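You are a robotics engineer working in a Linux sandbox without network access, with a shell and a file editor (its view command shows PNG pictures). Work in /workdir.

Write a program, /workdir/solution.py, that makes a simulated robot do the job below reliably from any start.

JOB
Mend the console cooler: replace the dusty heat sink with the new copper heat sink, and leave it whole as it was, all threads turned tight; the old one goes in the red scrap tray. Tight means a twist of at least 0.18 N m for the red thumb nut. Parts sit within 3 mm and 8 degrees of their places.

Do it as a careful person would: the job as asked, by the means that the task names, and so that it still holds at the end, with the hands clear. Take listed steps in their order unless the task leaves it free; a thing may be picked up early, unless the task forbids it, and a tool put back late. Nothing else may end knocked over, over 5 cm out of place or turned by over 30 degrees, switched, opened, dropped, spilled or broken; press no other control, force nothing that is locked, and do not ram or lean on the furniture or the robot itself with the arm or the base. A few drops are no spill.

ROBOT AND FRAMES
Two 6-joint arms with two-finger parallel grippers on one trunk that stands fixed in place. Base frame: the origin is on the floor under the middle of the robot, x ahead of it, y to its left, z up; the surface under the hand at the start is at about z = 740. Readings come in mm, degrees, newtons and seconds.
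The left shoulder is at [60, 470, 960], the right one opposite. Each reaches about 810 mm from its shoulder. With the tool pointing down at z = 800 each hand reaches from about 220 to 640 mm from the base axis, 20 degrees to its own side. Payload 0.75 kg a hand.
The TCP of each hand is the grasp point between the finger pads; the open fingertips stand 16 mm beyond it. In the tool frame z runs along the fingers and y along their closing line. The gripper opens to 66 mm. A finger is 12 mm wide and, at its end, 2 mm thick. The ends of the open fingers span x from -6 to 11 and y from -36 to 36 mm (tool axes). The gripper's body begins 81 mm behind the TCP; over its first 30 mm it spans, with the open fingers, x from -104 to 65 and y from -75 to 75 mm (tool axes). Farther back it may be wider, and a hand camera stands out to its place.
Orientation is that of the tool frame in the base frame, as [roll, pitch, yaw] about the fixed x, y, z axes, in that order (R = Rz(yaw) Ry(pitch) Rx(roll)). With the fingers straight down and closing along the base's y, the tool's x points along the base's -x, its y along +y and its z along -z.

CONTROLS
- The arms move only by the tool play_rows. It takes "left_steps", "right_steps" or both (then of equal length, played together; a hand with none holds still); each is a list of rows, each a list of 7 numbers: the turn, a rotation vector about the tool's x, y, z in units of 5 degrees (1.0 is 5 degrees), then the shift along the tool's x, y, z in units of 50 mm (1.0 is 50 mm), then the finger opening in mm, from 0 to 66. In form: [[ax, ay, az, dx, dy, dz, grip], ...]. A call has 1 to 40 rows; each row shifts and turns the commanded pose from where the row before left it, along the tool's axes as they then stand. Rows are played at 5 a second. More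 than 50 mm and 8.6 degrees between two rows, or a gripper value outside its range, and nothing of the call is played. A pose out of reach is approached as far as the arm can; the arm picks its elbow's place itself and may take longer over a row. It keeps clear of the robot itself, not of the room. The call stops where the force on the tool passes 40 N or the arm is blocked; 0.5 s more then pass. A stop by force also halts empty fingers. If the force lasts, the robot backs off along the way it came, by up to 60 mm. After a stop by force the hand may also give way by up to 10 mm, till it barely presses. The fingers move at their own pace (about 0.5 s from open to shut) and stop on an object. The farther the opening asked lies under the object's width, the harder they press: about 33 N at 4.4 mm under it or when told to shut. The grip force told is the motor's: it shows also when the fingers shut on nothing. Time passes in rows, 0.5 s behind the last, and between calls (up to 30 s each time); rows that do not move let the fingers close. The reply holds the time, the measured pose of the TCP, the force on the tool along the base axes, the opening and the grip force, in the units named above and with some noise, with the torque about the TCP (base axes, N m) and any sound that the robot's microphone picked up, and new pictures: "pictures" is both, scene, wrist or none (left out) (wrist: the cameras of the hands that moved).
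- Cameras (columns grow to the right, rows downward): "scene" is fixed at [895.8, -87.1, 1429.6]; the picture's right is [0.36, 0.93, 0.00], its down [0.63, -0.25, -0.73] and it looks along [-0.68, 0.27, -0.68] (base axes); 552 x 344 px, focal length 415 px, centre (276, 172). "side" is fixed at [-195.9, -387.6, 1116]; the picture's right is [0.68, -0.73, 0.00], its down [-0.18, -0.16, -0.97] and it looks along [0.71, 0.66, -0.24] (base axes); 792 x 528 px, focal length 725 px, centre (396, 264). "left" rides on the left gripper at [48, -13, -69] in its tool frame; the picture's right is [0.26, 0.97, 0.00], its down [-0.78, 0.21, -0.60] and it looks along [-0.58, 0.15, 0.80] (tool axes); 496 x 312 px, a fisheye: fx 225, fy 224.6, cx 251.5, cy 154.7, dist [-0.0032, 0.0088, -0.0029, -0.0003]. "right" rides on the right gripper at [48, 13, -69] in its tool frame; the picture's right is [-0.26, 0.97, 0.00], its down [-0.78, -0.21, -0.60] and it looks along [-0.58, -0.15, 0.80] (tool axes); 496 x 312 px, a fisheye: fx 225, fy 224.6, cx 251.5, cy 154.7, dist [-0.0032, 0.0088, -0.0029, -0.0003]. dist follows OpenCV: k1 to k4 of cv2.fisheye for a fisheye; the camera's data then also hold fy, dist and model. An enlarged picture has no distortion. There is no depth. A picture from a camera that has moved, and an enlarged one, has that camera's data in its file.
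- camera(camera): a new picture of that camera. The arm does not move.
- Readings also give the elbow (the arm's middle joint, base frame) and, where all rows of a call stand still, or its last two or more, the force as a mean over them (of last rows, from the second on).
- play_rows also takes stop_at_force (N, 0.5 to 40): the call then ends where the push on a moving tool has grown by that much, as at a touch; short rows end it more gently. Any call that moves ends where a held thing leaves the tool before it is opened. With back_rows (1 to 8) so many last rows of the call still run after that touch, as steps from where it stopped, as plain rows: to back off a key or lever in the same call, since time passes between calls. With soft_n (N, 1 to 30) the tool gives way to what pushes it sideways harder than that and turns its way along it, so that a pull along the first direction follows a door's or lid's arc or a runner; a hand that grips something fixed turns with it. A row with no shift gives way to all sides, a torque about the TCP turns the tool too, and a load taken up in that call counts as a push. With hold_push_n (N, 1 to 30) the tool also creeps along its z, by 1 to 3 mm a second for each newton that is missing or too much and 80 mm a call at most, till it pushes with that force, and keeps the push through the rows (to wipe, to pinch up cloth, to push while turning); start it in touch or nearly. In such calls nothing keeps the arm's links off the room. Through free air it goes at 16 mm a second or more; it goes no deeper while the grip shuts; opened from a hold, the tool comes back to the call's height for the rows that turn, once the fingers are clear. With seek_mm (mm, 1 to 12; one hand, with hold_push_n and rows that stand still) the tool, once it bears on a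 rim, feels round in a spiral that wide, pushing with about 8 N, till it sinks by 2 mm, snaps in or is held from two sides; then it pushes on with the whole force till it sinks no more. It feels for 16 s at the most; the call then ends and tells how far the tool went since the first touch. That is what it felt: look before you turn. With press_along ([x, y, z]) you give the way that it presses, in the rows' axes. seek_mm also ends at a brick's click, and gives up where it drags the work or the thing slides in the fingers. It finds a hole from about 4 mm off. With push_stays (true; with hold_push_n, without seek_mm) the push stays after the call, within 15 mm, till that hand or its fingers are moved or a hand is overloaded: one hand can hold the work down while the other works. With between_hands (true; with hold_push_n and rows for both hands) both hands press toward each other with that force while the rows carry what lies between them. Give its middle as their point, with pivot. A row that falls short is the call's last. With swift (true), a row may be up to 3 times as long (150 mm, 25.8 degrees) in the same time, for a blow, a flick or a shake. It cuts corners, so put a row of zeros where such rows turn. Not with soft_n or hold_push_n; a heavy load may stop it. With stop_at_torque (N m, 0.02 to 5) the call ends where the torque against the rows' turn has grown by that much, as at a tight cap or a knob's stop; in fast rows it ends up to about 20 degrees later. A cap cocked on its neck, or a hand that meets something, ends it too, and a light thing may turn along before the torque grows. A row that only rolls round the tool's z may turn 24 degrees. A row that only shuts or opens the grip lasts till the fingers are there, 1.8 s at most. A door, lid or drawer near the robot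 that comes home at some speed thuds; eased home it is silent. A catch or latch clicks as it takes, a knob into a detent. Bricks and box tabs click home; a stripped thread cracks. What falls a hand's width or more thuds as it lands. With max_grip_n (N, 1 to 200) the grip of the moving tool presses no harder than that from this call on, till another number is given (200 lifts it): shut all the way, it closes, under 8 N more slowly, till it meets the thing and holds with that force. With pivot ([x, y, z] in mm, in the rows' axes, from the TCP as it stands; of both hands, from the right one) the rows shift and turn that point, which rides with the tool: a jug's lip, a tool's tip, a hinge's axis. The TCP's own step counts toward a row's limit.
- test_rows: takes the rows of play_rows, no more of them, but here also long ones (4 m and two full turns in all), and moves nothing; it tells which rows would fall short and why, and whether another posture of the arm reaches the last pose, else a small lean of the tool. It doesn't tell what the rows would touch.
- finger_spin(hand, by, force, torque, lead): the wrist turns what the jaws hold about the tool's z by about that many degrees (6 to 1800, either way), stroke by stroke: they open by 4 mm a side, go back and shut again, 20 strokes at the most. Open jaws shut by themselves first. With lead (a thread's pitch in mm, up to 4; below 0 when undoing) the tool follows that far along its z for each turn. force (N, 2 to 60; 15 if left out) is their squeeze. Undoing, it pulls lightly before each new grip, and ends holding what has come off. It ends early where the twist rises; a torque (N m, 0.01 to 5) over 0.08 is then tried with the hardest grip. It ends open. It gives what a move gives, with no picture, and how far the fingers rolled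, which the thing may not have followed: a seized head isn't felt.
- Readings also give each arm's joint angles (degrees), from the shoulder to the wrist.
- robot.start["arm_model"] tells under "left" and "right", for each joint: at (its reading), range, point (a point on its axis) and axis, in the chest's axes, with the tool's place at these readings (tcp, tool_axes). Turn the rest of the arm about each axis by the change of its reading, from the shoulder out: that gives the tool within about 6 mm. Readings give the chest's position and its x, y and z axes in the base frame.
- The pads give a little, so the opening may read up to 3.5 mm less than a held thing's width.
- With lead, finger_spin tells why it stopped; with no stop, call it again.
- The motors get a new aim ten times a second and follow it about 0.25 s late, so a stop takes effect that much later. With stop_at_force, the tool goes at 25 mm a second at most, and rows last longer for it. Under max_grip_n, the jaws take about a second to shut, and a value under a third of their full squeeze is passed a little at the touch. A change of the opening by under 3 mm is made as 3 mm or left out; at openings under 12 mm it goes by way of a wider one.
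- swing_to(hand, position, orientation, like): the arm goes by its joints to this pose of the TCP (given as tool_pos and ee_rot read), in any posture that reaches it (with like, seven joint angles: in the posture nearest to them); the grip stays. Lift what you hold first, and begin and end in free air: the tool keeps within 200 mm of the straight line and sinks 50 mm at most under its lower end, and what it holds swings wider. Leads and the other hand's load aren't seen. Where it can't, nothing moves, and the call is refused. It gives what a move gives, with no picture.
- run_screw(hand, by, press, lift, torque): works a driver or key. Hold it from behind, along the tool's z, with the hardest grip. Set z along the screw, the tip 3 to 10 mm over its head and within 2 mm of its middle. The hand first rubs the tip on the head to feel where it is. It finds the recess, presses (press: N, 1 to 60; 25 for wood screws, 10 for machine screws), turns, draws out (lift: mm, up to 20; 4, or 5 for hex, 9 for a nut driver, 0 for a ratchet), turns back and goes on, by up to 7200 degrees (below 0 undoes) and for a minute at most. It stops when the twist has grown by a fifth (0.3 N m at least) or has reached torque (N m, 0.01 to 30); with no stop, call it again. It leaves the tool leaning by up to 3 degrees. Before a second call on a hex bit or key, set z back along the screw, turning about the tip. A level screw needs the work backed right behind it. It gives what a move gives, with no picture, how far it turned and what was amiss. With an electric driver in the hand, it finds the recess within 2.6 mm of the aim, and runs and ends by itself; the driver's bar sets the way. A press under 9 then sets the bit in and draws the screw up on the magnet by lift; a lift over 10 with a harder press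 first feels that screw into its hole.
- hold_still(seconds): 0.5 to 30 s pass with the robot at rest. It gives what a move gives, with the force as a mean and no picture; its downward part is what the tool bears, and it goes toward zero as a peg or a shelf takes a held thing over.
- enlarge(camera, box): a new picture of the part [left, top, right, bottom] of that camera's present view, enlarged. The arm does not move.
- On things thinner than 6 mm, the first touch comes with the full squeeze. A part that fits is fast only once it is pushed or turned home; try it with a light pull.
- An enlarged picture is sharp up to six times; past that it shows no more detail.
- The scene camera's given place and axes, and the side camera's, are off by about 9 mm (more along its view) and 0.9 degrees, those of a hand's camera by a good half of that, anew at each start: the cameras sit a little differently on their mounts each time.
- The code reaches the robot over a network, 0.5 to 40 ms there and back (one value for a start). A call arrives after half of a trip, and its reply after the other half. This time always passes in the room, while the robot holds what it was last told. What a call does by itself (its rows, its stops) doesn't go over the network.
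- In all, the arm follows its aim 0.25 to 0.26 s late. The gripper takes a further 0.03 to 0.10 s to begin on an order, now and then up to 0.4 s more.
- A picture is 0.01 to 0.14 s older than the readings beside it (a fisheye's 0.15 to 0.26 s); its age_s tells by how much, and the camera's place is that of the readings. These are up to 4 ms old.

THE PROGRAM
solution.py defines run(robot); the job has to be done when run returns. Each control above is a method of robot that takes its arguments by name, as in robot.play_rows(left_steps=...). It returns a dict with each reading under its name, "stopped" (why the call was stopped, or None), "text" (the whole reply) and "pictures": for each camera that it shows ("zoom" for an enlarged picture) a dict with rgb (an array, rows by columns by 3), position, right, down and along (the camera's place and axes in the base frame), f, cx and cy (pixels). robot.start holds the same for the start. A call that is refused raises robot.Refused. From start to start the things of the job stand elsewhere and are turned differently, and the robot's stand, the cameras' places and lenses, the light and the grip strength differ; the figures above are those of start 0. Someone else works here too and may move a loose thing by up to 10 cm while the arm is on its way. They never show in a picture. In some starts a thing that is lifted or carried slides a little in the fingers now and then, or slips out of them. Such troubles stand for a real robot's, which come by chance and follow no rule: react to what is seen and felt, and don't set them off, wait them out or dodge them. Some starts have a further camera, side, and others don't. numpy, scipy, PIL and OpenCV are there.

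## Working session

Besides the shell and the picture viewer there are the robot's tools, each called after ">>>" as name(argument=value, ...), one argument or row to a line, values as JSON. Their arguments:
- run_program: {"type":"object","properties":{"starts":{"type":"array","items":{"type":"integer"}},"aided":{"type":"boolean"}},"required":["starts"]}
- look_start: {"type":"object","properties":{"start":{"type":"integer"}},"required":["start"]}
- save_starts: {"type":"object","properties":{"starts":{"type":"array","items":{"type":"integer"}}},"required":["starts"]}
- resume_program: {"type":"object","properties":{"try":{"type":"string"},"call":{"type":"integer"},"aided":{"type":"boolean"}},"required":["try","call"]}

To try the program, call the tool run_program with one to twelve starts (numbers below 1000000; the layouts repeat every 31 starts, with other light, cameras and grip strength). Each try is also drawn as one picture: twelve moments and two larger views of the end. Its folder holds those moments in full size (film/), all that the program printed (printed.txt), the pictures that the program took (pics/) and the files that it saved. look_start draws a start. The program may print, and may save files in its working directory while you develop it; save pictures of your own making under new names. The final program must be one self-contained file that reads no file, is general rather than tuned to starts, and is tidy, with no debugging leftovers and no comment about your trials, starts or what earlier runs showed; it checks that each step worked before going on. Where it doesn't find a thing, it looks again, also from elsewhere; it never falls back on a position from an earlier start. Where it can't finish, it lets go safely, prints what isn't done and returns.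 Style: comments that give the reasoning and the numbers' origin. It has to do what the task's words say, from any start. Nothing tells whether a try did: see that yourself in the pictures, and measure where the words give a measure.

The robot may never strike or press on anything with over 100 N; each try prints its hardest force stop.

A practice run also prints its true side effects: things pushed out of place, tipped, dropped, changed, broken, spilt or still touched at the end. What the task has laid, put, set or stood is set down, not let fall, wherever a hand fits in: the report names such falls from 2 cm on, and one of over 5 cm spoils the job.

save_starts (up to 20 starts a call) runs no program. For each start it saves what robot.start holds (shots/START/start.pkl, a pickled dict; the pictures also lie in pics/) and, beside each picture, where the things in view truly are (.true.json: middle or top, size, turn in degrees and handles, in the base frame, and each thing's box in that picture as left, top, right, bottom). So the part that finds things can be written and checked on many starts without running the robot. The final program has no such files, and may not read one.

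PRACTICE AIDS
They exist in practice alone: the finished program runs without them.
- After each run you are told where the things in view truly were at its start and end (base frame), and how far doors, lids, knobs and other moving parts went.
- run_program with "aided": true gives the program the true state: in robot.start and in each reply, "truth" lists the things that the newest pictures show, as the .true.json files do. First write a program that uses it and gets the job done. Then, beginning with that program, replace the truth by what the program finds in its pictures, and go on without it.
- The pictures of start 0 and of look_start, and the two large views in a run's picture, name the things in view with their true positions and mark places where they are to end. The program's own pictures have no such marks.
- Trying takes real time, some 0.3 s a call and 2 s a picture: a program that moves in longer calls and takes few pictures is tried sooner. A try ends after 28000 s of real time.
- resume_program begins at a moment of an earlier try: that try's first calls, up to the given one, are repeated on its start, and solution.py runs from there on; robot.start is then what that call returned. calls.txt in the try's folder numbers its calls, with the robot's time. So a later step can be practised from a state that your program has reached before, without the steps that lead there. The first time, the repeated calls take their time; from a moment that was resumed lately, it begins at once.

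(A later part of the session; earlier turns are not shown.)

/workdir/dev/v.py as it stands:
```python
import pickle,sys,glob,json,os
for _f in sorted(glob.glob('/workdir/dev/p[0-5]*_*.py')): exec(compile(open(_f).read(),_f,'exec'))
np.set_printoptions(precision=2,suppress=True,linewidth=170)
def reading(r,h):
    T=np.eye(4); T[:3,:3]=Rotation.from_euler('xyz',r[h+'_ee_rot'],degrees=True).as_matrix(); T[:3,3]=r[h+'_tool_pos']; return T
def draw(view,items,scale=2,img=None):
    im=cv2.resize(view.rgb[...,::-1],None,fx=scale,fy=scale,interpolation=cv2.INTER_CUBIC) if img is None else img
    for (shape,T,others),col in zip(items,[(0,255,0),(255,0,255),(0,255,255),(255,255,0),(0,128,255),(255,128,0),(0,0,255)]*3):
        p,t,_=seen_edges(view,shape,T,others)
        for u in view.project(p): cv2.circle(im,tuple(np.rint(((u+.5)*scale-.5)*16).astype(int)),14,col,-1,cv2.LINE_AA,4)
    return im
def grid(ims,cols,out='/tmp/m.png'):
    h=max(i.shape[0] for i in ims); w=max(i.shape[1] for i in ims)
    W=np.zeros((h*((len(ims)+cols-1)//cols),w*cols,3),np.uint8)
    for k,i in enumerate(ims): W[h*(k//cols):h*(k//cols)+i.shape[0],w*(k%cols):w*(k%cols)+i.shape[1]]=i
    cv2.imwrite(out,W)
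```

>>> run_program(
  starts=[3,4,7,9,10,12,30,13,14,15,16,17],
  aided=true,
)

```text
start 3: the program ran to its end; ended at 1128 s after 869 calls; force stops 0; side effects: none; picture: runs/040_start3/film.png
truly, at the start (base frame, mm): open games console middle [430.0, -160.0, 801.0], turned -146.0 degrees; copper heat sink middle [322.0, -398.0, 768.0], turned 125.0 degrees; blue air collar middle [433.0, -164.0, 813.0], turned -146.0 degrees; processor fan middle [433.0, -164.0, 822.0], turned -146.0 degrees; clamp bar middle [433.0, -164.0, 834.0], turned -146.0 degrees; red thumb nut middle [472.0, -137.0, 846.0], turned -146.0 degrees; red thumb nut middle [393.0, -191.0, 846.0], turned -146.0 degrees; dusty heat sink middle [433.0, -164.0, 787.0], turned -146.0 degrees; scrap tray top [641.0, -77.0, 756.0], turned -140.0 degrees; beige job board middle [418.0, -193.0, 746.0], turned -140.0 degrees; console cooler leaflet middle [611.0, -430.0, 873.0], turned -144.0 degrees; red scrap tray middle [641.0, -77.0, 766.0], turned -140.0 degrees
truly, at the end (base frame, mm): open games console middle [426.0, -163.0, 801.0], turned -147.0 degrees; copper heat sink middle [430.0, -167.0, 787.0], turned -147.0 degrees; blue air collar middle [429.0, -167.0, 813.0], turned -146.0 degrees; processor fan middle [429.0, -167.0, 822.0], turned -146.0 degrees; clamp bar middle [429.0, -167.0, 834.0], turned -147.0 degrees; red thumb nut middle [469.0, -140.0, 846.0], turned -102.0 degrees; red thumb nut middle [389.0, -193.0, 846.0], turned 49.0 degrees; dusty heat sink middle [620.0, -73.0, 772.0], turned 40.0 degrees; scrap tray top [638.0, -75.0, 756.0], turned -141.0 degrees; beige job board middle [418.0, -193.0, 746.0], turned -140.0 degrees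; console cooler leaflet middle [611.0, -430.0, 873.0], turned -144.0 degrees
Trying again: the air collar is not where it was
done
cpu 55.696497751

start 4: the program ran to its end; ended at 900 s after 517 calls; force stops 0; side effects: none; picture: runs/040_start4/film.png
truly, at the start (base frame, mm): open games console middle [375.0, 58.0, 801.0], turned -79.0 degrees; copper heat sink middle [458.0, -110.0, 768.0], turned -177.0 degrees; blue air collar middle [380.0, 59.0, 813.0], turned -79.0 degrees; processor fan middle [380.0, 59.0, 822.0], turned -79.0 degrees; clamp bar middle [380.0, 59.0, 834.0], turned -79.0 degrees; red thumb nut middle [371.0, 106.0, 846.0], turned -79.0 degrees; red thumb nut middle [388.0, 12.0, 846.0], turned -79.0 degrees; dusty heat sink middle [380.0, 59.0, 787.0], turned -79.0 degrees; scrap tray top [438.0, 266.0, 756.0], turned -90.0 degrees; beige job board middle [382.0, 22.0, 746.0], turned -90.0 degrees; red scrap tray middle [438.0, 266.0, 766.0], turned -90.0 degrees; console cooler leaflet middle [643.0, 88.0, 873.0], turned -92.0 degrees
truly, at the end (base frame, mm): open games console middle [374.0, 60.0, 801.0], turned -79.0 degrees; copper heat sink middle [458.0, -110.0, 768.0], turned -177.0 degrees; blue air collar middle [367.0, 400.0, 750.0], turned -1.0 degrees; processor fan middle [590.0, 417.0, 747.0], turned 15.0 degrees; clamp bar middle [525.0, 376.0, 744.0], turned 105.0 degrees; red thumb nut middle [342.0, 295.0, 759.0], turned 62.0 degrees; red thumb nut middle [468.0, 361.0, 747.0], turned 58.0 degrees; dusty heat sink middle [440.0, 265.0, 772.0], turned -30.0 degrees; scrap tray top [438.0, 266.0, 756.0], turned -90.0 degrees; console cooler leaflet middle [643.0, 88.0, 873.0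], turned -92.0 degrees; red scrap tray middle [438.0, 266.0, 766.0], turned -90.0 degrees
Trying again: the copper heat sink is not where it was
Trying again: the copper heat sink is not where it was
Trying again: the copper heat sink is not where it was
Trying again: the copper heat sink is not where it was
Trying again: the copper heat sink is not where it was
Trying again: the copper heat sink is not where it was
Trying again: the copper heat sink is not where it was
Trying again: the copper heat sink is not where it was
Trying again: the copper heat sink is not where it was
fit the copper heat sink
plan',t.name,o[0].side,'lean %.0f'%(180-tilt_of(o[1])),o[2][:3,3].round(),'%.0f'%yaw_of(o[2]),o[3]); return o
  File "solution.py", line 1398, in plan
    raise Trouble(f'there is no place for the {thing.name}') if self.held else Lost(thing)
<run_path>.Lost: the copper heat sink is not where it was

cpu 246.67091853600002

start 7: the program ran to its end; ended at 1129 s after 859 calls; force stops 0; side effects: none; picture: runs/040_start7/film.png
truly, at the start (base frame, mm): open games console middle [386.0, -127.0, 801.0], turned -125.0 degrees; copper heat sink middle [297.0, -288.0, 768.0], turned -96.0 degrees; blue air collar middle [390.0, -130.0, 813.0], turned -125.0 degrees; processor fan middle [390.0, -130.0, 822.0], turned -125.0 degrees; clamp bar middle [390.0, -130.0, 834.0], turned -125.0 degrees; red thumb nut middle [417.0, -91.0, 846.0], turned -125.0 degrees; red thumb nut middle [362.0, -169.0, 846.0], turned -125.0 degrees; dusty heat sink middle [390.0, -130.0, 787.0], turned -125.0 degrees; scrap tray top [558.0, -9.0, 756.0], turned -132.0 degrees; console cooler leaflet middle [597.0, -313.0, 873.0], turned -139.0 degrees; beige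 job board middle [352.0, -153.0, 746.0], turned -132.0 degrees; red scrap tray middle [558.0, -9.0, 766.0], turned -132.0 degrees
truly, at the end (base frame, mm): open games console middle [383.0, -134.0, 801.0], turned -126.0 degrees; copper heat sink middle [387.0, -136.0, 787.0], turned -126.0 degrees; blue air collar middle [387.0, -136.0, 813.0], turned -126.0 degrees; processor fan middle [388.0, -136.0, 822.0], turned -126.0 degrees; clamp bar middle [388.0, -136.0, 834.0], turned -126.0 degrees; red thumb nut middle [415.0, -98.0, 846.0], turned 16.0 degrees; red thumb nut middle [359.0, -175.0, 846.0], turned -148.0 degrees; dusty heat sink middle [559.0, -8.0, 772.0], turned 18.0 degrees; scrap tray top [558.0, -9.0, 756.0], turned -132.0 degrees; console cooler leaflet middle [597.0, -313.0, 873.0], turned -139.0 degrees; beige job board middle [352.0, -154.0, 746.0], turned -132.0 degrees
done
cpu 50.433642056000004

start 9: the program ran to its end; ended at 1227 s after 911 calls; force stops 0; side effects: none; picture: runs/040_start9/film.png
truly, at the start (base frame, mm): open games console middle [376.0, 65.0, 801.0], turned -82.0 degrees; copper heat sink middle [484.0, -102.0, 768.0], turned -66.0 degrees; blue air collar middle [381.0, 66.0, 813.0], turned -82.0 degrees; processor fan middle [381.0, 66.0, 822.0], turned -82.0 degrees; clamp bar middle [381.0, 66.0, 834.0], turned -82.0 degrees; red thumb nut middle [374.0, 113.0, 846.0], turned -82.0 degrees; red thumb nut middle [388.0, 18.0, 846.0], turned -82.0 degrees; dusty heat sink middle [381.0, 66.0, 787.0], turned -82.0 degrees; scrap tray top [411.0, 257.0, 756.0], turned -85.0 degrees; beige job board middle [379.0, 8.0, 746.0], turned -85.0 degrees; red scrap tray middle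 [411.0, 257.0, 766.0], turned -85.0 degrees; console cooler leaflet middle [670.0, 2.0, 873.0], turned -85.0 degrees
truly, at the end (base frame, mm): open games console middle [370.0, 70.0, 801.0], turned -81.0 degrees; copper heat sink middle [375.0, 71.0, 787.0], turned 99.0 degrees; blue air collar middle [375.0, 71.0, 813.0], turned -81.0 degrees; processor fan middle [375.0, 71.0, 822.0], turned -81.0 degrees; clamp bar middle [376.0, 70.0, 834.0], turned -81.0 degrees; red thumb nut middle [367.0, 118.0, 846.0], turned -82.0 degrees; red thumb nut middle [382.0, 23.0, 846.0], turned 148.0 degrees; dusty heat sink middle [413.0, 257.0, 772.0], turned -25.0 degrees; scrap tray top [411.0, 257.0, 756.0], turned -85.0 degrees; red scrap tray middle [411.0, 257.0, 766.0], turned -85.0 degrees
done
cpu 51.493819306999995

start 10: the program ran to its end; ended at 1192 s after 881 calls; force stops 0; side effects: none; picture: runs/040_start10/film.png
truly, at the start (base frame, mm): open games console middle [381.0, -128.0, 801.0], turned -135.0 degrees; copper heat sink middle [295.0, -289.0, 768.0], turned 146.0 degrees; blue air collar middle [384.0, -132.0, 813.0], turned -135.0 degrees; processor fan middle [384.0, -132.0, 822.0], turned -135.0 degrees; clamp bar middle [384.0, -132.0, 834.0], turned -135.0 degrees; red thumb nut middle [418.0, -98.0, 846.0], turned -135.0 degrees; red thumb nut middle [350.0, -166.0, 846.0], turned -135.0 degrees; dusty heat sink middle [384.0, -132.0, 787.0], turned -135.0 degrees; scrap tray top [554.0, -32.0, 756.0], turned -139.0 degrees; beige job board middle [333.0, -150.0, 746.0], turned -139.0 degrees; red scrap tray middle [554.0, -32.0, 766.0], turned -139.0 degrees; console cooler leaflet middle [553.0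, -348.0, 873.0], turned -141.0 degrees
truly, at the end (base frame, mm): open games console middle [378.0, -132.0, 801.0], turned -135.0 degrees; copper heat sink middle [382.0, -136.0, 787.0], turned -135.0 degrees; blue air collar middle [381.0, -136.0, 813.0], turned -135.0 degrees; processor fan middle [381.0, -136.0, 822.0], turned -135.0 degrees; clamp bar middle [382.0, -136.0, 834.0], turned -135.0 degrees; red thumb nut middle [416.0, -102.0, 846.0], turned 89.0 degrees; red thumb nut middle [347.0, -169.0, 846.0], turned -84.0 degrees; dusty heat sink middle [559.0, -29.0, 772.0], turned 71.0 degrees; scrap tray top [554.0, -33.0, 756.0], turned -139.0 degrees; console cooler leaflet middle [553.0, -348.0, 873.0], turned -141.0 degrees; beige job board middle [332.0, -150.0, 746.0], turned -139.0 degrees
Trying again: the dusty heat sink did not land where the ground should be
done
cpu 112.901028716

start 12: the program ran to its end; ended at 1220 s after 942 calls; force stops 0; side effects: none; picture: runs/040_start12/film.png
truly, at the start (base frame, mm): open games console middle [341.0, 63.0, 801.0], turned -90.0 degrees; copper heat sink middle [446.0, -211.0, 768.0], turned -111.0 degrees; blue air collar middle [346.0, 63.0, 813.0], turned -90.0 degrees; processor fan middle [346.0, 63.0, 822.0], turned -90.0 degrees; clamp bar middle [346.0, 63.0, 834.0], turned -90.0 degrees; red thumb nut middle [346.0, 111.0, 846.0], turned -90.0 degrees; red thumb nut middle [347.0, 15.0, 846.0], turned -90.0 degrees; dusty heat sink middle [346.0, 63.0, 787.0], turned -90.0 degrees; scrap tray top [431.0, 273.0, 756.0], turned -95.0 degrees; red scrap tray middle [431.0, 273.0, 766.0], turned -95.0 degrees; beige job board middle [355.0, 34.0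, 746.0], turned -95.0 degrees; console cooler leaflet middle [665.0, 102.0, 873.0], turned -92.0 degrees
truly, at the end (base frame, mm): open games console middle [334.0, 68.0, 801.0], turned -90.0 degrees; copper heat sink middle [339.0, 68.0, 787.0], turned 90.0 degrees; blue air collar middle [339.0, 68.0, 813.0], turned -90.0 degrees; processor fan middle [339.0, 68.0, 822.0], turned -90.0 degrees; clamp bar middle [340.0, 67.0, 834.0], turned -90.0 degrees; red thumb nut middle [339.0, 116.0, 846.0], turned 55.0 degrees; red thumb nut middle [339.0, 20.0, 846.0], turned 104.0 degrees; dusty heat sink middle [432.0, 272.0, 772.0], turned -35.0 degrees; scrap tray top [432.0, 273.0, 756.0], turned -95.0 degrees; red scrap tray middle [432.0, 273.0, 766.0], turned -95.0 degrees
done
cpu 50.953127495000004

start 30: the program ran to its end; ended at 1345 s after 1042 calls; force stops 0; side effects: none; picture: runs/040_start30/film.png
truly, at the start (base frame, mm): open games console middle [405.0, -120.0, 801.0], turned -114.0 degrees; copper heat sink middle [354.0, -321.0, 768.0], turned 79.0 degrees; blue air collar middle [409.0, -122.0, 813.0], turned -114.0 degrees; processor fan middle [409.0, -122.0, 822.0], turned -114.0 degrees; clamp bar middle [409.0, -122.0, 834.0], turned -114.0 degrees; red thumb nut middle [428.0, -78.0, 846.0], turned -114.0 degrees; red thumb nut middle [390.0, -166.0, 846.0], turned -114.0 degrees; dusty heat sink middle [409.0, -122.0, 787.0], turned -114.0 degrees; scrap tray top [595.0, 49.0, 756.0], turned -126.0 degrees; beige job board middle [406.0, -116.0, 746.0], turned -126.0 degrees; red scrap tray middle [595.0, 49.0, 766.0], turned -126.0 degrees; console cooler leaflet middle [608.0, -374.0, 873.0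], turned -133.0 degrees
truly, at the end (base frame, mm): open games console middle [402.0, -122.0, 801.0], turned -113.0 degrees; copper heat sink middle [407.0, -124.0, 787.0], turned 67.0 degrees; blue air collar middle [407.0, -124.0, 813.0], turned -113.0 degrees; processor fan middle [407.0, -124.0, 822.0], turned -113.0 degrees; clamp bar middle [407.0, -124.0, 834.0], turned -113.0 degrees; red thumb nut middle [426.0, -79.0, 846.0], turned -2.0 degrees; red thumb nut middle [387.0, -168.0, 846.0], turned -23.0 degrees; dusty heat sink middle [597.0, 48.0, 772.0], turned 144.0 degrees; scrap tray top [595.0, 49.0, 756.0], turned -126.0 degrees; console cooler leaflet middle [608.0, -374.0, 873.0], turned -133.0 degrees; beige job board middle [406.0, -116.0, 746.0], turned -126.0 degrees
Trying again: the first thumb nut is not where it was
done
cpu 62.432062064

start 13: the program ran to its end; ended at 1237 s after 937 calls; force stops 0; side effects: none; picture: runs/040_start13/film.png
truly, at the start (base frame, mm): open games console middle [364.0, 104.0, 801.0], turned -94.0 degrees; copper heat sink middle [377.0, -57.0, 768.0], turned 144.0 degrees; blue air collar middle [369.0, 103.0, 813.0], turned -94.0 degrees; processor fan middle [369.0, 103.0, 822.0], turned -94.0 degrees; clamp bar middle [369.0, 103.0, 834.0], turned -94.0 degrees; red thumb nut middle [372.0, 151.0, 846.0], turned -94.0 degrees; red thumb nut middle [366.0, 55.0, 846.0], turned -94.0 degrees; dusty heat sink middle [369.0, 103.0, 787.0], turned -94.0 degrees; scrap tray top [429.0, 297.0, 756.0], turned -92.0 degrees; beige job board middle [368.0, 53.0, 746.0], turned -92.0 degrees; red scrap tray middle [429.0, 297.0, 766.0], turned -92.0 degrees; console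 cooler leaflet middle [676.0, 102.0, 873.0], turned -99.0 degrees
truly, at the end (base frame, mm): open games console middle [361.0, 104.0, 801.0], turned -94.0 degrees; copper heat sink middle [367.0, 103.0, 787.0], turned -94.0 degrees; blue air collar middle [367.0, 104.0, 813.0], turned -94.0 degrees; processor fan middle [367.0, 104.0, 822.0], turned -94.0 degrees; clamp bar middle [366.0, 103.0, 834.0], turned -95.0 degrees; red thumb nut middle [370.0, 151.0, 846.0], turned -58.0 degrees; red thumb nut middle [363.0, 56.0, 846.0], turned -164.0 degrees; dusty heat sink middle [432.0, 297.0, 772.0], turned -32.0 degrees; scrap tray top [430.0, 297.0, 756.0], turned -91.0 degrees; red scrap tray middle [430.0, 297.0, 766.0], turned -91.0 degrees; beige job board middle [368.0, 53.0, 746.0], turned -92.0 degrees
done
cpu 57.194224349

start 14: the program ran to its end; ended at 1167 s after 888 calls; force stops 0; side effects: none; picture: runs/040_start14/film.png
truly, at the start (base frame, mm): open games console middle [360.0, 49.0, 801.0], turned -102.0 degrees; copper heat sink middle [444.0, -132.0, 768.0], turned -115.0 degrees; blue air collar middle [365.0, 48.0, 813.0], turned -102.0 degrees; processor fan middle [365.0, 48.0, 822.0], turned -102.0 degrees; clamp bar middle [365.0, 48.0, 834.0], turned -102.0 degrees; red thumb nut middle [375.0, 95.0, 846.0], turned -102.0 degrees; red thumb nut middle [355.0, 1.0, 846.0], turned -102.0 degrees; dusty heat sink middle [365.0, 48.0, 787.0], turned -102.0 degrees; scrap tray top [416.0, 264.0, 756.0], turned -88.0 degrees; red scrap tray middle [416.0, 264.0, 766.0], turned -88.0 degrees; beige job board middle [369.0, 17.0, 746.0], turned -88.0 degrees
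truly, at the end (base frame, mm): open games console middle [351.0, 53.0, 801.0], turned -103.0 degrees; copper heat sink middle [356.0, 52.0, 787.0], turned 77.0 degrees; blue air collar middle [357.0, 52.0, 813.0], turned -103.0 degrees; processor fan middle [357.0, 52.0, 822.0], turned -103.0 degrees; clamp bar middle [357.0, 53.0, 834.0], turned -103.0 degrees; red thumb nut middle [367.0, 99.0, 846.0], turned 69.0 degrees; red thumb nut middle [345.0, 5.0, 846.0], turned -100.0 degrees; dusty heat sink middle [419.0, 262.0, 772.0], turned -28.0 degrees; scrap tray top [417.0, 264.0, 756.0], turned -88.0 degrees; red scrap tray middle [417.0, 264.0, 766.0], turned -88.0 degrees
done
cpu 48.421599876

start 15: the program ran to its end; ended at 1153 s after 840 calls; force stops 0; side effects: none; picture: runs/040_start15/film.png
truly, at the start (base frame, mm): open games console middle [359.0, 80.0, 801.0], turned -88.0 degrees; copper heat sink middle [435.0, -125.0, 768.0], turned 176.0 degrees; blue air collar middle [364.0, 80.0, 813.0], turned -88.0 degrees; processor fan middle [364.0, 80.0, 822.0], turned -88.0 degrees; clamp bar middle [364.0, 80.0, 834.0], turned -88.0 degrees; red thumb nut middle [362.0, 128.0, 846.0], turned -88.0 degrees; red thumb nut middle [365.0, 32.0, 846.0], turned -88.0 degrees; dusty heat sink middle [364.0, 80.0, 787.0], turned -88.0 degrees; scrap tray top [440.0, 272.0, 756.0], turned -96.0 degrees; beige job board middle [361.0, 34.0, 746.0], turned -96.0 degrees; red scrap tray middle [440.0, 272.0, 766.0], turned -96.0 degrees; console cooler leaflet middle [634.0, 70.0, 873.0], turned -92.0 degrees
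truly, at the end (base frame, mm): open games console middle [354.0, 84.0, 801.0], turned -87.0 degrees; copper heat sink middle [360.0, 84.0, 787.0], turned 93.0 degrees; blue air collar middle [360.0, 84.0, 813.0], turned -87.0 degrees; processor fan middle [360.0, 83.0, 822.0], turned -87.0 degrees; clamp bar middle [359.0, 85.0, 834.0], turned -87.0 degrees; red thumb nut middle [357.0, 132.0, 846.0], turned 130.0 degrees; red thumb nut middle [362.0, 37.0, 846.0], turned 163.0 degrees; dusty heat sink middle [442.0, 273.0, 772.0], turned -21.0 degrees; scrap tray top [440.0, 273.0, 756.0], turned -96.0 degrees; red scrap tray middle [440.0, 273.0, 766.0], turned -96.0 degrees
done
cpu 57.470549337

start 16: the program ran to its end; ended at 558 s after 378 calls; force stops 0; side effects: console duct is still touched; picture: runs/040_start16/film.png
truly, at the start (base frame, mm): open games console middle [378.0, 38.0, 801.0], turned -87.0 degrees; copper heat sink middle [473.0, -139.0, 768.0], turned 0.0 degrees; blue air collar middle [383.0, 38.0, 813.0], turned -87.0 degrees; processor fan middle [383.0, 38.0, 822.0], turned -87.0 degrees; clamp bar middle [383.0, 38.0, 834.0], turned -87.0 degrees; red thumb nut middle [381.0, 86.0, 846.0], turned -87.0 degrees; red thumb nut middle [385.0, -10.0, 846.0], turned -87.0 degrees; dusty heat sink middle [383.0, 38.0, 787.0], turned -87.0 degrees; scrap tray top [396.0, 260.0, 756.0], turned -84.0 degrees; beige job board middle [365.0, 11.0, 746.0], turned -84.0 degrees; red scrap tray middle [396.0, 260.0, 766.0], turned -84.0 degrees; console cooler leaflet middle [648.0, 89.0, 873.0], turned -95.0 degrees
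truly, at the end (base frame, mm): open games console middle [378.0, 38.0, 801.0], turned -88.0 degrees; copper heat sink middle [473.0, -139.0, 768.0], turned 0.0 degrees; blue air collar middle [509.0, 368.0, 811.0], turned 114.0 degrees; processor fan middle [588.0, 401.0, 747.0], turned 36.0 degrees; clamp bar middle [357.0, 369.0, 744.0], turned 5.0 degrees; red thumb nut middle [513.0, 249.0, 747.0], turned -26.0 degrees; red thumb nut middle [510.0, 119.0, 747.0], turned 162.0 degrees; dusty heat sink middle [382.0, 39.0, 787.0], turned -88.0 degrees; scrap tray top [396.0, 260.0, 756.0], turned -84.0 degrees; red scrap tray middle [396.0, 260.0, 766.0], turned -84.0 degrees; console cooler leaflet middle [648.0, 89.0, 873.0], turned -95.0 degrees; beige job board middle [365.0, 11.0, 746.0], turned -84.0 degrees
Trying again: the air collar does not show in the fingers
Trying again: the air collar does not show in the fingers
Trying again: the air collar does not show in the fingers
Trying again: the air collar does not show in the fingers
Trying again: the air collar does not show in the fingers
Trying again: the air collar does not show in the fingers
Trying again: the air collar does not show in the fingers
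Trying again: the air collar does not show in the fingers
Trying again: the air collar does not show in the fingers
take off the air collar
f.see_held(view)
    ~~~~~~~~~~~~~^^^^^^
  File "solution.py", line 1907, in sh_
    try: _sh(W,view)
         ~~~^^^^^^^^
  File "solution.py", line 1046, in see_held
    raise Trouble(f'the {thing.name} does not show in the fingers')
<run_path>.Trouble: the air collar does not show in the fingers

cpu 38.92995058499999

start 17: the program ran to its end; ended at 1137 s after 885 calls; force stops 0; side effects: none; picture: runs/040_start17/film.png
truly, at the start (base frame, mm): open games console middle [361.0, -135.0, 801.0], turned -133.0 degrees; copper heat sink middle [258.0, -270.0, 768.0], turned -37.0 degrees; blue air collar middle [365.0, -138.0, 813.0], turned -133.0 degrees; processor fan middle [365.0, -138.0, 822.0], turned -133.0 degrees; clamp bar middle [365.0, -138.0, 834.0], turned -133.0 degrees; red thumb nut middle [397.0, -103.0, 846.0], turned -133.0 degrees; red thumb nut middle [332.0, -174.0, 846.0], turned -133.0 degrees; dusty heat sink middle [365.0, -138.0, 787.0], turned -133.0 degrees; scrap tray top [553.0, -36.0, 756.0], turned -135.0 degrees; beige job board middle [340.0, -169.0, 746.0], turned -135.0 degrees; console cooler leaflet middle [562.0, -399.0, 873.0], turned -152.0 degrees; red scrap tray middle [553.0, -36.0, 766.0], turned -135.0 degrees
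truly, at the end (base frame, mm): open games console middle [360.0, -137.0, 801.0], turned -134.0 degrees; copper heat sink middle [364.0, -140.0, 787.0], turned 46.0 degrees; blue air collar middle [364.0, -142.0, 813.0], turned -134.0 degrees; processor fan middle [364.0, -142.0, 822.0], turned -133.0 degrees; clamp bar middle [364.0, -141.0, 834.0], turned -134.0 degrees; red thumb nut middle [397.0, -106.0, 846.0], turned 69.0 degrees; red thumb nut middle [331.0, -175.0, 846.0], turned -61.0 degrees; dusty heat sink middle [554.0, -35.0, 772.0], turned 75.0 degrees; scrap tray top [553.0, -36.0, 756.0], turned -135.0 degrees; console cooler leaflet middle [562.0, -399.0, 873.0], turned -152.0 degrees; beige job board middle [340.0, -169.0, 746.0], turned -135.0 degrees
Trying again: the dusty heat sink did not land where the ground should be
done
cpu 49.175077720999994
```

```bash
cd /workdir/runs && grep -n -A22 "STEP fit the copper" 040_start4/log.txt | cut -c1-220; grep -n "calibrated\|copper" 040_start4/log.txt | head -12 | cut -c1-220; echo; grep -n -A32 "STEP take off the air collar" 040_start16/log.txt | cut -c1-220; grep calibrated 040_start16/log.txt
```

```text
162: 355   539 STEP fit the copper heat sink
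163- 355   539 RECOVER the copper heat sink is not where it was | console 374 60 801 y-79 t0; copper 458 -110 768 y-177 t0; collar 367 400 750 y-1 t0; fan 590 417 747 y15 t0; bar 525 376 744 y105 t0; nut 342 295 759 y62 
164- 356   542   lift miss [ 0.2 -0.1  0.1] [1.2, 0.5, -5.2] 65.5
165- 361   548   cand p48 copper heat sink [('0.31', 741, 38), ('0.23', 740, 80), ('0.21', 756, -1)]
166- 363   552   fit p49 copper heat sink 0.59 494 moved [ 18.9 -29.9  22.7  -7.   -3.6  -2.6]
167- 363   552 RECOVER the copper heat sink is not where it was | console 374 60 801 y-79 t0; copper 458 -110 768 y-177 t0; collar 367 400 750 y-1 t0; fan 590 417 747 y15 t0; bar 525 376 744 y105 t0; nut 342 295 759 y62 
168- 367   561   cand p50 copper heat sink [('0.37', 772, 146), ('0.36', 760, 106), ('0.34', 1006, -33)]
169- 369   564   fit p51 copper heat sink 0.38 971 moved [ -7.9 -11.8  -0.1  -5.7  -0.9  -5.1]
170- 371   569   fit p52 copper heat sink 0.39 1024 moved [ 14.6 -12.6   0.9  -4.6  -6.4   7. ]
171- 373   574   fit p53 copper heat sink 0.39 1024 moved [19.5  4.9  6.7 -8.1 -5.2 14. ]
172- 376   582   cand p54 copper heat sink [('0.39', 790, 228), ('0.31', 444, -121), ('0.24', 822, 256)]
173- 380   590   cand p55 copper heat sink [('0.31', 733, 29), ('0.26', 760, -3), ('0.15', 693, 41)]
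174- 382   593   fit p56 copper heat sink 0.64 976 moved [ -0.8 -44.7  14.2  -4.8  -3.7  -2.1]
175- 382   593 RECOVER the copper heat sink is not where it was | console 374 60 801 y-79 t0; copper 458 -110 768 y-177 t0; collar 367 400 750 y-1 t0; fan 590 417 747 y15 t0; bar 525 376 744 y105 t0; nut 342 295 759 y62 
176- 386   604   cand p57 copper heat sink [('0.38', 781, 170), ('0.37', 767, 129), ('0.33', 802, 105)]
177- 388   607   fit p58 copper heat sink 0.38 1024 moved [ -4.  -13.9   2.2 -12.4  -7.5   0.8]
178- 390   612   fit p59 copper heat sink 0.39 1025 moved [ 10.6 -17.    3.9  -3.1   3.2   1.9]
179- 392   617   fit p60 copper heat sink 0.41 1023 moved [  5.1 -32.1   1.7  21.2  12.1 156.1]
180- 395   627   cand p61 copper heat sink [('0.40', 792, 232), ('0.31', 446, -121), ('0.21', 824, 260)]
181- 399   635   cand p62 copper heat sink [('0.32', 732, 24), ('0.26', 764, -4), ('0.15', 693, 40)]
182- 401   638   fit p63 copper heat sink 0.64 983 moved [ -1.5 -47.9  14.4  -7.   -3.2  -2.5]
183- 401   638 RECOVER the copper heat sink is not where it was | console 374 60 801 y-79 t0; copper 458 -110 768 y-177 t0; collar 367 400 750 y-1 t0; fan 590 417 747 y15 t0; bar 525 376 744 y105 t0; nut 342 295 759 y62 
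184- 405   649   cand p64 copper heat sink [('0.37', 777, 174), ('0.36', 765, 133), ('0.32', 801, 111)]
5:  37    56 calibrated left [ 1.71 -0.37  0.28 -4.    0.43 -2.17] [ 44.56 -14.75 -76.62] console [380.49  58.62 752.  ] -78.4
10:  47    73   cand p11 copper heat sink [('0.06', 434, 304), ('0.05', 462, 272), ('0.05', 383, 278)]
11:  51    79   cand p12 copper heat sink [('0.33', 794, 141), ('0.17', 781, 182), ('0.09', 800, 99)]
12:  53    81   fit p13 copper heat sink 0.39 1025 moved [ 28.  -28.7   0.4  -5.2   3.6  12.6]
13:  55    88   fit p14 copper heat sink 0.84 1025 moved [ -4.   18.1  -0.5  16.9 -44.3  61.3]
162: 355   539 STEP fit the copper heat sink
163: 355   539 RECOVER the copper heat sink is not where it was | console 374 60 801 y-79 t0; copper 458 -110 768 y-177 t0; collar 367 400 750 y-1 t0; fan 590 417 747 y15 t0; bar 525 376 744 y105 t0; nut 342 295 759 y62 
165: 361   548   cand p48 copper heat sink [('0.31', 741, 38), ('0.23', 740, 80), ('0.21', 756, -1)]
166: 363   552   fit p49 copper heat sink 0.59 494 moved [ 18.9 -29.9  22.7  -7.   -3.6  -2.6]
167: 363   552 RECOVER the copper heat sink is not where it was | console 374 60 801 y-79 t0; copper 458 -110 768 y-177 t0; collar 367 400 750 y-1 t0; fan 590 417 747 y15 t0; bar 525 376 744 y105 t0; nut 342 295 759 y62 
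168: 367   561   cand p50 copper heat sink [('0.37', 772, 146), ('0.36', 760, 106), ('0.34', 1006, -33)]
169: 369   564   fit p51 copper heat sink 0.38 971 moved [ -7.9 -11.8  -0.1  -5.7  -0.9  -5.1]

138: 301   454 STEP take off the air collar
139- 301   454   plan air collar left lean 0 [505. 368. 740.] 125 True
140- 306   465   fit p44 console 0.81 586 moved [ 0.1 -0.2  0.   0.   0.  -0.1]
141- 310   469   lower None 2:1.9(0.2,-0.2)1 0:-1.8(0.1,0.8)0
142- 312   471   grip 53.0 19.2 [-1.2, 0.1, 0.9] [376.8  36.4 823.8]
143- 313   472   lift miss [ 0.3 -0.4 -0.8] [-2.4, 1.7, -5.2] 53.0
144- 314   473   lift miss [ 0.3 -0.4 -2.1] [3.8, -5.1, -5.2] 53.0
145- 315   474   lift miss [-0.2  0.2 -2.6] [1.9, -2.6, -5.3] 53.0
146- 316   476   lift miss [-0.3  0.1 -3.2] [-0.2, -0.3, -5.5] 53.0
147- 317   477   lift miss [-0.3  0.2 -3.8] [1.8, -3.3, -7.9] 53.0
148- 318   479   lift miss [-0.8  0.5 -2.6] [3.8, -4.6, -4.7] 53.0
149- 319   480   lift miss [-0.3  1.  -2.7] [0.0, 0.2, -6.6] 53.0
150- 324   492   held p45 air collar 0.26 486 moved [0. 0. 0. 0. 0. 0.]
151- 324   492 RECOVER the air collar does not show in the fingers | console 378 38 801 y-88 t0; copper 473 -139 768 y0 t0; collar 509 369 812 y119 t2; fan 588 401 747 y36 t0; bar 357 369 744 y5 t0; nut 513 249 747 y-26 
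152- 325   495   lift miss [-0.5  0.1  2.4] [-0.8, -0.1, -5.4] 52.0
153- 326   496   plan air collar left lean 0 [505. 368. 740.] 125 True
154- 330   500   held p46 air collar 0.27 479 moved [0. 0. 0. 0. 0. 0.]
155- 330   500 RECOVER the air collar does not show in the fingers | console 378 38 801 y-88 t0; copper 473 -139 768 y0 t0; collar 510 368 811 y114 t1; fan 588 401 747 y36 t0; bar 357 369 744 y5 t0; nut 513 249 747 y-26 
156- 331   502   lift miss [-1.1  0.5 -0.5] [-1.0, 0.0, -6.1] 52.0
157- 332   504   plan air collar left lean 0 [505. 368. 740.] 125 True
158- 336   507   held p47 air collar 0.28 479 moved [0. 0. 0. 0. 0. 0.]
159- 336   507 RECOVER the air collar does not show in the fingers | console 378 38 801 y-88 t0; copper 473 -139 768 y0 t0; collar 509 370 810 y114 t2; fan 588 401 747 y36 t0; bar 357 369 744 y5 t0; nut 513 249 747 y-26 
160- 337   510   lift miss [-0.2  0.3 -0.9] [0.8, 0.0, -6.7] 52.0
161- 338   511   plan air collar left lean 0 [505. 368. 740.] 125 True
162- 342   514   held p48 air collar 0.27 479 moved [0. 0. 0. 0. 0. 0.]
163- 342   514 RECOVER the air collar does not show in the fingers | console 378 38 801 y-88 t0; copper 473 -139 768 y0 t0; collar 507 368 811 y114 t1; fan 588 401 747 y36 t0; bar 357 369 744 y5 t0; nut 513 249 747 y-26 
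164- 343   517   lift miss [ 0.3  0.9 -0.2] [0.3, -0.3, -6.6] 52.0
165- 344   518   plan air collar left lean 0 [505. 368. 740.] 125 True
166- 348   522   held p49 air collar 0.26 479 moved [0. 0. 0. 0. 0. 0.]
167- 348   522 RECOVER the air collar does not show in the fingers | console 378 38 801 y-88 t0; copper 473 -139 768 y0 t0; collar 509 368 808 y114 t2; fan 588 401 747 y36 t0; bar 357 369 744 y5 t0; nut 513 249 747 y-26 
168- 349   524   lift miss [-0.   0.8  0.2] [-0.2, -0.4, -6.5] 52.0
169- 350   525   plan air collar left lean 0 [505. 368. 740.] 125 True
170- 354   529   held p50 air collar 0.26 479 moved [0. 0. 0. 0. 0. 0.]
  47    67 calibrated left [-1.53  0.01  0.43  3.35  0.16 -3.69] [ 53.39 -13.01 -74.2 ] console [377.56  38.96 751.99] -87.8
```

```bash
cd /workdir/runs && for s in 3 10 17 30; do echo == $s; grep -n -B9 -A6 "RECOVER" 040_start$s/log.txt | cut -c1-330; done; cat ../dev/sv.py
```

```text
== 3
185- 403   573   fit p52 console 0.74 522 moved [ 0.   0.2  0.3  0.1 -0.  -0. ]
186- 403   573   fit p52 console 0.74 522 moved [ 0.   0.2  0.3  0.1 -0.  -0. ]
187- 417   585   lower -1.2 6:3.8(-1.1,-0.2)1 3:3.2(-0.3,0.2)1 1:0.7(0.2,0.6)1 -1:-1.2(0.5,0.2)8 -3:-1.3(0.5,0.2)4 -5:-1.2(0.6,0.3)8 -7:-1.3(0.5,0.3)-2
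188- 421   588   fit p53 console 0.77 633 moved [ 0.1 -0.2 -0.1 -0.1  0.  -0.1]
189- 421   588   fit p53 copper heat sink 0.86 967 moved [-0.8  0.7 -1.   0.4  0.4 -0. ]
190- 421   588 STEP fit the air collar
191- 421   588   plan air collar right lean 0 [ 443. -162.  803.] -147 True
192- 425   594   fit p54 air collar 0.78 489 moved [ 0.1  0.4  1.4  0.  -0.5  0.3]
193- 428   597   fit p55 air collar 0.06 488 moved [ 1.1  2.1 -0.2 -0.6  0.   0.1]
194: 428   597 RECOVER the air collar is not where it was | console 429 -160 801 y-146 t0; copper 433 -164 787 y-146 t0; collar 276 -365 762 y-154 t0; fan 470 -360 747 y-49 t0; bar 554 -288 744 y-139 t0; nut 416 -310 759 y-91 t0; nut 283 -227 759 y90 t0; dusty  620 -73 772 y40 t0; tray 638 -75 766 y-141 t0
195- 429   599   lift miss [0.9 1.4 4.1] [-0.4, 0.3, -6.8] 65.5
196- 434   605   cand p56 air collar [('0.18', 285, -362), ('0.12', 393, -129), ('0.11', 378, -219), ('0.11', 431, -173)]
197- 436   609   fit p57 air collar 0.73 582 moved [0.2 0.  0.6 1.6 0.8 0.6]
198- 436   609   plan air collar right lean 0 [ 443. -162.  803.] -147 True
199- 440   614   fit p58 air collar 0.80 514 moved [-0.7  0.7 -0.6  0.9  0.5  0.2]
200- 443   617   fit p59 air collar 0.78 495 moved [ 0.1 -0.3 -0.3 -0.4 -0.2 -0.1]
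== 10
150- 324   522   lower None 2:2.3(0.3,0.6)2 0:1.0(0.3,0.3)2
151- 325   523   grip 53.6 18.6 [5.5, 6.4, 1.2] [ 386.7 -128.3  808.7]
152- 326   524   lift miss [-0.5 -0.5 -2.4] [-1.6, -3.0, -6.0] 53.6
153- 327   526   lift miss [-0.1 -0.9 -5.5] [3.0, 1.9, -8.2] 53.6
154- 328   527   lift miss [-1.  -1.3 -5.7] [2.5, 3.4, -7.7] 53.6
155- 329   529   lift miss [-1.9 -2.  -7.2] [0.2, 0.1, -7.8] 53.6
156- 333   536   held p43 dusty heat sink 0.82 870 moved [-0.1 -0.1 -1.3  0.1  0.6 -0.1]
157- 335   538   fit p44 scrap tray 0.99 34 moved [-0.8 -0.3 -0.6  0.2 -0.2  0.3]
158- 341   544   lower 18.6 37:32.9(-0.9,-1.1)-6 29:27.1(0.4,-2.2)0 21:22.0(0.8,-0.3)-1 13:18.6(3.5,1.4)2 5:18.6(3.7,1.4)-2
159: 341   544 RECOVER the dusty heat sink did not land where the ground should be | console 380 -129 801 y-135 t0; copper 295 -289 768 y146 t0; collar 273 -485 750 y-79 t0; fan 495 61 759 y70 t0; bar 476 -228 744 y-139 t0; nut 402 -291 747 y104 t0; nut 543 -170 747 y105 t0; dusty  559 -31 792 y70 t2; tray 555 -32 766 y-139 t0
160- 342   546   lift miss [-1.5 -1.5 -7.5] [1.6, 2.0, -8.2] 53.6
161- 343   548   plan dusty heat sink right lean 22 [551. -35. 755.] 70 True
162- 347   552   held p45 dusty heat sink 0.81 869 moved [-0.  -0.   0.   0.   0.1 -0. ]
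163- 349   553   fit p46 scrap tray 0.99 28 moved [ 0.2  0.1  0.2  0.1 -0.1 -0.1]
164- 360   564   lower -2.3 37:39.7(0.3,0.2)3 29:30.4(0.2,0.1)2 21:20.4(0.7,-0.8)2 13:14.2(1.5,0.1)1 5:5.3(1.2,0.4)2 2:0.1(0.3,0.4)-1 -1:-1.4(-0.3,0.1)3 -4:-1.4(1.4,1.3)2 -7:-2.3(3.1,2.1)6 -10:0.7(3.9,3.0)-1
165- 364   568   fit p47 scrap tray 0.98 85 moved [ 0.1  0.  -0.   0.2  0.1 -0. ]
== 17
150- 326   479   lower None 2:3.0(-0.8,0.3)1 0:0.2(-0.5,0.8)3
151- 327   481   grip 53.6 18.0 [4.8, 5.2, 1.9] [ 376.6 -133.6  808.7]
152- 328   482   lift miss [ 0.4 -0.  -0.7] [1.4, 1.1, -5.6] 53.6
153- 329   483   lift miss [-0.3 -0.4 -4.1] [12.0, 12.9, -6.7] 53.6
154- 330   484   lift miss [-1.5 -2.1 -5. ] [10.0, 10.0, -6.8] 53.6
155- 331   486   lift miss [ 1.   1.1 -1.3] [10.4, 10.1, -5.8] 53.6
156- 335   494   held p43 dusty heat sink 0.69 872 moved [-1.8 -0.2 -1.5 -0.1  2.9 -0.1]
157- 337   495   fit p44 scrap tray 0.94 44 moved [-0.  -0.8 -0.3 -0.3  0.4 -0.3]
158- 341   499   lower 33.6 37:31.5(-1.3,-0.4)-5 29:33.6(1.6,1.2)2 21:33.7(1.7,1.1)-3
159: 341   499 RECOVER the dusty heat sink did not land where the ground should be | console 361 -135 801 y-133 t0; copper 258 -270 768 y-37 t0; collar 506 -240 750 y-135 t0; fan 313 -558 747 y135 t0; bar 290 -331 756 y-135 t0; nut 428 -297 747 y109 t0; nut 210 -331 759 y-27 t0; dusty  555 -34 806 y59 t0; tray 553 -36 766 y-135 
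160- 342   501   lift miss [-1.5 -0.  -5. ] [2.9, 2.8, -7.2] 53.6
161- 343   502   plan dusty heat sink right lean 24 [560. -38. 756.] 74 True
162- 347   506   held p45 dusty heat sink 0.68 872 moved [-0.3  0.1  0.1 -0.1  0.7  0. ]
163- 349   507   fit p46 scrap tray 0.96 38 moved [-0.2  0.3  1.   0.  -0.3 -0. ]
164- 360   519   lower -1.3 37:38.1(-0.2,0.4)2 29:31.9(1.4,0.9)0 21:21.7(0.2,-0.1)2 13:14.4(0.1,-0.7)2 5:8.7(1.6,1.2)1 2:3.3(0.6,1.0)2 -1:-0.4(-0.0,0.4)1 -4:-0.8(0.9,1.2)2 -7:-1.3(1.8,1.3)5 -10:-0.3(1.7,1.5)-1
165- 364   523   fit p47 scrap tray 0.96 84 moved [ 0.  -0.2 -0.1  0.2 -0.2  0.1]
== 30
231- 556   768   held p71 clamp bar 0.85 226 moved [-0.5 -0.1  2.3 -0.1 -0.1 -0.1]
232- 556   768   fit p71 console 0.92 414 moved [ 0.4  0.   0.1 -0.2  0.   0. ]
233- 570   781   lower -0.2 21:20.6(-0.4,0.5)4 19:18.8(-0.2,1.0)4 17:16.4(-0.7,0.5)4 15:14.1(-0.1,0.5)2 13:12.5(-0.5,0.5)2 7:6.4(-0.6,-0.1)4 3:2.5(-0.1,0.4)3 1:0.7(-0.1,0.6)3 -1:-0.1(0.1,0.6)7 -3:-0.2(0.3,0.8)10 -5:-0.2(0.3,0.9)-1
234- 574   785   fit p72 console 0.88 466 moved [-0.4 -0.1 -0.3  0.2 -0.  -0.1]
235- 574   785   fit p72 clamp bar 0.76 251 moved [-0.5  0.2 -0.1 -0.  -0.1 -0.1]
236- 574   785 STEP screw on the first thumb nut
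237- 574   785   plan first thumb nut right lean 0 [434. -76. 839.] -54 True
238- 578   790   fit p73 first thumb nut 0.49 214 moved [ 0.7  0.2  0.1 -0.  -0.3  0.1]
239- 581   793   fit p74 first thumb nut 0.04 214 moved [-0.3 -0.2 -0.1  0.  -0.   0. ]
240: 581   793 RECOVER the first thumb nut is not where it was | console 405 -119 801 y-114 t0; copper 410 -121 787 y66 t0; collar 410 -122 813 y-114 t0; fan 410 -121 822 y-114 t0; bar 410 -121 834 y-114 t0; nut 494 -293 747 y132 t0; nut 255 -322 759 y122 t0; dusty  597 48 772 y144 t0; tray 595 49 766 y-126 t0
241- 582   795   lift miss [1. 1. 2.] [0.1, -0.5, -5.8] 39.8
242- 587   802   cand p75 first thumb nut [('0.44', 494, -294), ('0.03', 671, -332)]
243- 589   803   fit p76 first thumb nut 0.62 221 moved [ 5.   3.8 -0.3  1.8 -0.6 -0.1]
244- 589   803   plan first thumb nut right lean 0 [434. -76. 839.] -54 True
245- 593   809   fit p77 first thumb nut 0.51 215 moved [ 0.3 -2.9  2.2 -2.7 -0.5 -0.1]
246- 596   811   fit p78 first thumb nut 0.48 215 moved [-0.3  0.8 -1.3 -0.2  0.  -0. ]
"sv.py run cols size pics... : the logged pictures with their fits"
from v import *
def load(run):
    d=pickle.load(open(sorted(glob.glob('/workdir/runs/'+run+'*'))[0]+'/log.pkl','rb'))
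    return d
def pic(d,k):
    p=dict(d['pics'][k][1]); p['rgb']=cv2.imdecode(p['rgb'],1); return p
def render(d,k,size,fits=True):
    p=pic(d,k); im=np.clip((p['rgb'][...,::-1]/245.)**.7*255,0,255).astype(np.uint8); sc=size/im.shape[1]
    im=cv2.resize(im,None,fx=sc,fy=sc,interpolation=cv2.INTER_AREA if sc<1 else cv2.INTER_CUBIC); txt='p%d c%d'%(k,d['pics'][k][0])
    for f,col in zip([f for f in d['fits'] if f['pic']==k and fits],[(0,255,0),(255,0,255),(0,255,255),(255,255,0)]*3):
        for u in f['px'][::2]: cv2.circle(im,tuple(np.rint(((u+.5)*sc-.5)*16).astype(int)),11,col,-1,cv2.LINE_AA,4)
        txt+=' %s %.2f'%(f['name'].split()[0][:4]+f['name'].split()[-1][:3],f['share'])
    cv2.putText(im,txt,(4,14),0,.45,(0,255,255),1,cv2.LINE_AA); return im
if __name__=='__main__':
    d=load(sys.argv[1])
    grid([render(d,int(k.rstrip('n')),int(sys.argv[3]),k[-1]!='n') for k in sys.argv[4:]],int(sys.argv[2]))
```

```bash
cd /workdir/dev && python3 sv.py 040_start4 4 330 11 12 14 14n 48 49 56 56n && cp /tmp/m.png /tmp/m1.png && python3 sv.py 040_start16 3 420 44 45 45n 46 2 40 && cp /tmp/m.png /tmp/m2.png; sed -n 1,30p ../runs/040_start16/log.txt | cut -c1-170; grep held ../runs/040_start16/log.txt | head -5
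```

```text
   0     0 STEP look the workplace over
   7     9   cand p0 console [('0.27', 350, -463), ('0.22', 374, 40), ('0.14', 482, -460)]
  11    14   cand p1 console [('0.28', 365, -530), ('0.14', 404, -658), ('0.13', 497, -551)]
  13    16   fit p2 console 0.21 1192 moved [-11.9  -3.4   5.7  -2.7   4.7  83.3]
  15    19   fit p3 console 0.21 753 moved [-15.3  -5.7   8.7  -0.3   3.   -0.6]
  17    21   fit p4 console 0.12 1073 moved [ 23.4  14.5 -31.7  -2.6   0.5  87.3]
  23    30   cand p5 console [('0.08', 365, 19), ('0.04', 476, -175), ('0.04', 491, -22)]
  25    32   fit p6 console 0.71 1157 moved [   2.9   -6.9   -1.8   -3.6    3.7 -179.2]
  47    67 calibrated left [-1.53  0.01  0.43  3.35  0.16 -3.69] [ 53.39 -13.01 -74.2 ] console [377.56  38.96 751.99] -87.8
  51    73   cand p13 job board [('0.39', 361, 13), ('0.00', -52, -391), ('0.00', -52, -391)]
  51    73   fit p13 job board 0.84 138 moved [ 1.6  1.2 -1.9 -0.1  0.7 -0.1]
  55    82   cand p14 scrap tray [('0.20', 390, 263), ('0.05', 472, 266), ('0.02', 396, 174)]
  57    84   fit p15 scrap tray 0.88 148 moved [ 1.1 -0.5  0.5  1.3  1.1  1.2]
  57    84   cand p15 copper heat sink [('0.08', 183, 415), ('0.06', 188, 511), ('0.06', 185, 457)]
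  61    89   cand p16 copper heat sink [('0.07', 768, 143), ('0.06', 490, -127), ('0.04', 441, 257)]
  65    95   cand p17 copper heat sink [('0.24', 461, -136), ('0.10', 419, -138), ('0.06', 449, -177)]
  67    97   fit p18 copper heat sink 0.85 1023 moved [-3.1 -6.1 -1.7  0.3  0.5 93.6]
  71   105 STEP take off the first thumb nut
  75   117   fit p20 console 0.83 643 moved [-0.5 -0.7 -0.2 -0.2 -0.1 -0. ]
  81   123   grip 26.8 33.3 [4.3, -4.3, 0.7] [374.8  87.4 858.7]
  82   126   rolled to -166 26.8 [-0.25, -0.18, 0.05] [0.9, -2.2, 1.7] [375.1  87.6 859.3]
  85   131   fit p21 console 0.83 570 moved [-0.1 -0.2  0.   0.2  0.  -0.1]
  85   131   fit p21 first thumb nut 0.58 216 moved [ 0.2 -0.6 -1.3  0.2 -0.1 -0. ]
  85   131   rise 0.1 -> 0.9
  86   133   grip 27.2 9.7 [3.4, -4.7, 1.4] [375.5  87.3 859.4]
  87   136   rolled to -165 27.2 [0.17, 0.04, -0.03] [-0.8, 0.4, 0.6] [375.3  87.1 860. ]
  90   141   fit p22 console 0.82 566 moved [ 0.2  0.   0.1 -0.  -0.1  0. ]
  90   141   fit p22 first thumb nut 0.60 215 moved [ 0.2 -0.5 -1.2  0.  -0.1 -0. ]
  90   141   rise 1.1 -> 1.8
  92   144   grip 27.2 10.1 [-0.2, -0.1, -0.2] [374.9  87.5 859.8]
 136   222   held p29 first thumb nut 0.71 182 moved [ 0.8  0.6 -0.9 -0.1 -0.   0. ]
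 223   356   held p39 second thumb nut 0.57 189 moved [-0.1  1.2 -1.  -0.3  0.   0. ]
 255   397   held p41 clamp bar 0.82 213 moved [-0.7 -0.1 -1.8  0.2 -0.1  0.1]
 288   440   held p43 fan 0.82 335 moved [ 2.3 -0.  -0.4  0.1 -0.3  0.2]
 324   492   held p45 air collar 0.26 486 moved [0. 0. 0. 0. 0. 0.]
```

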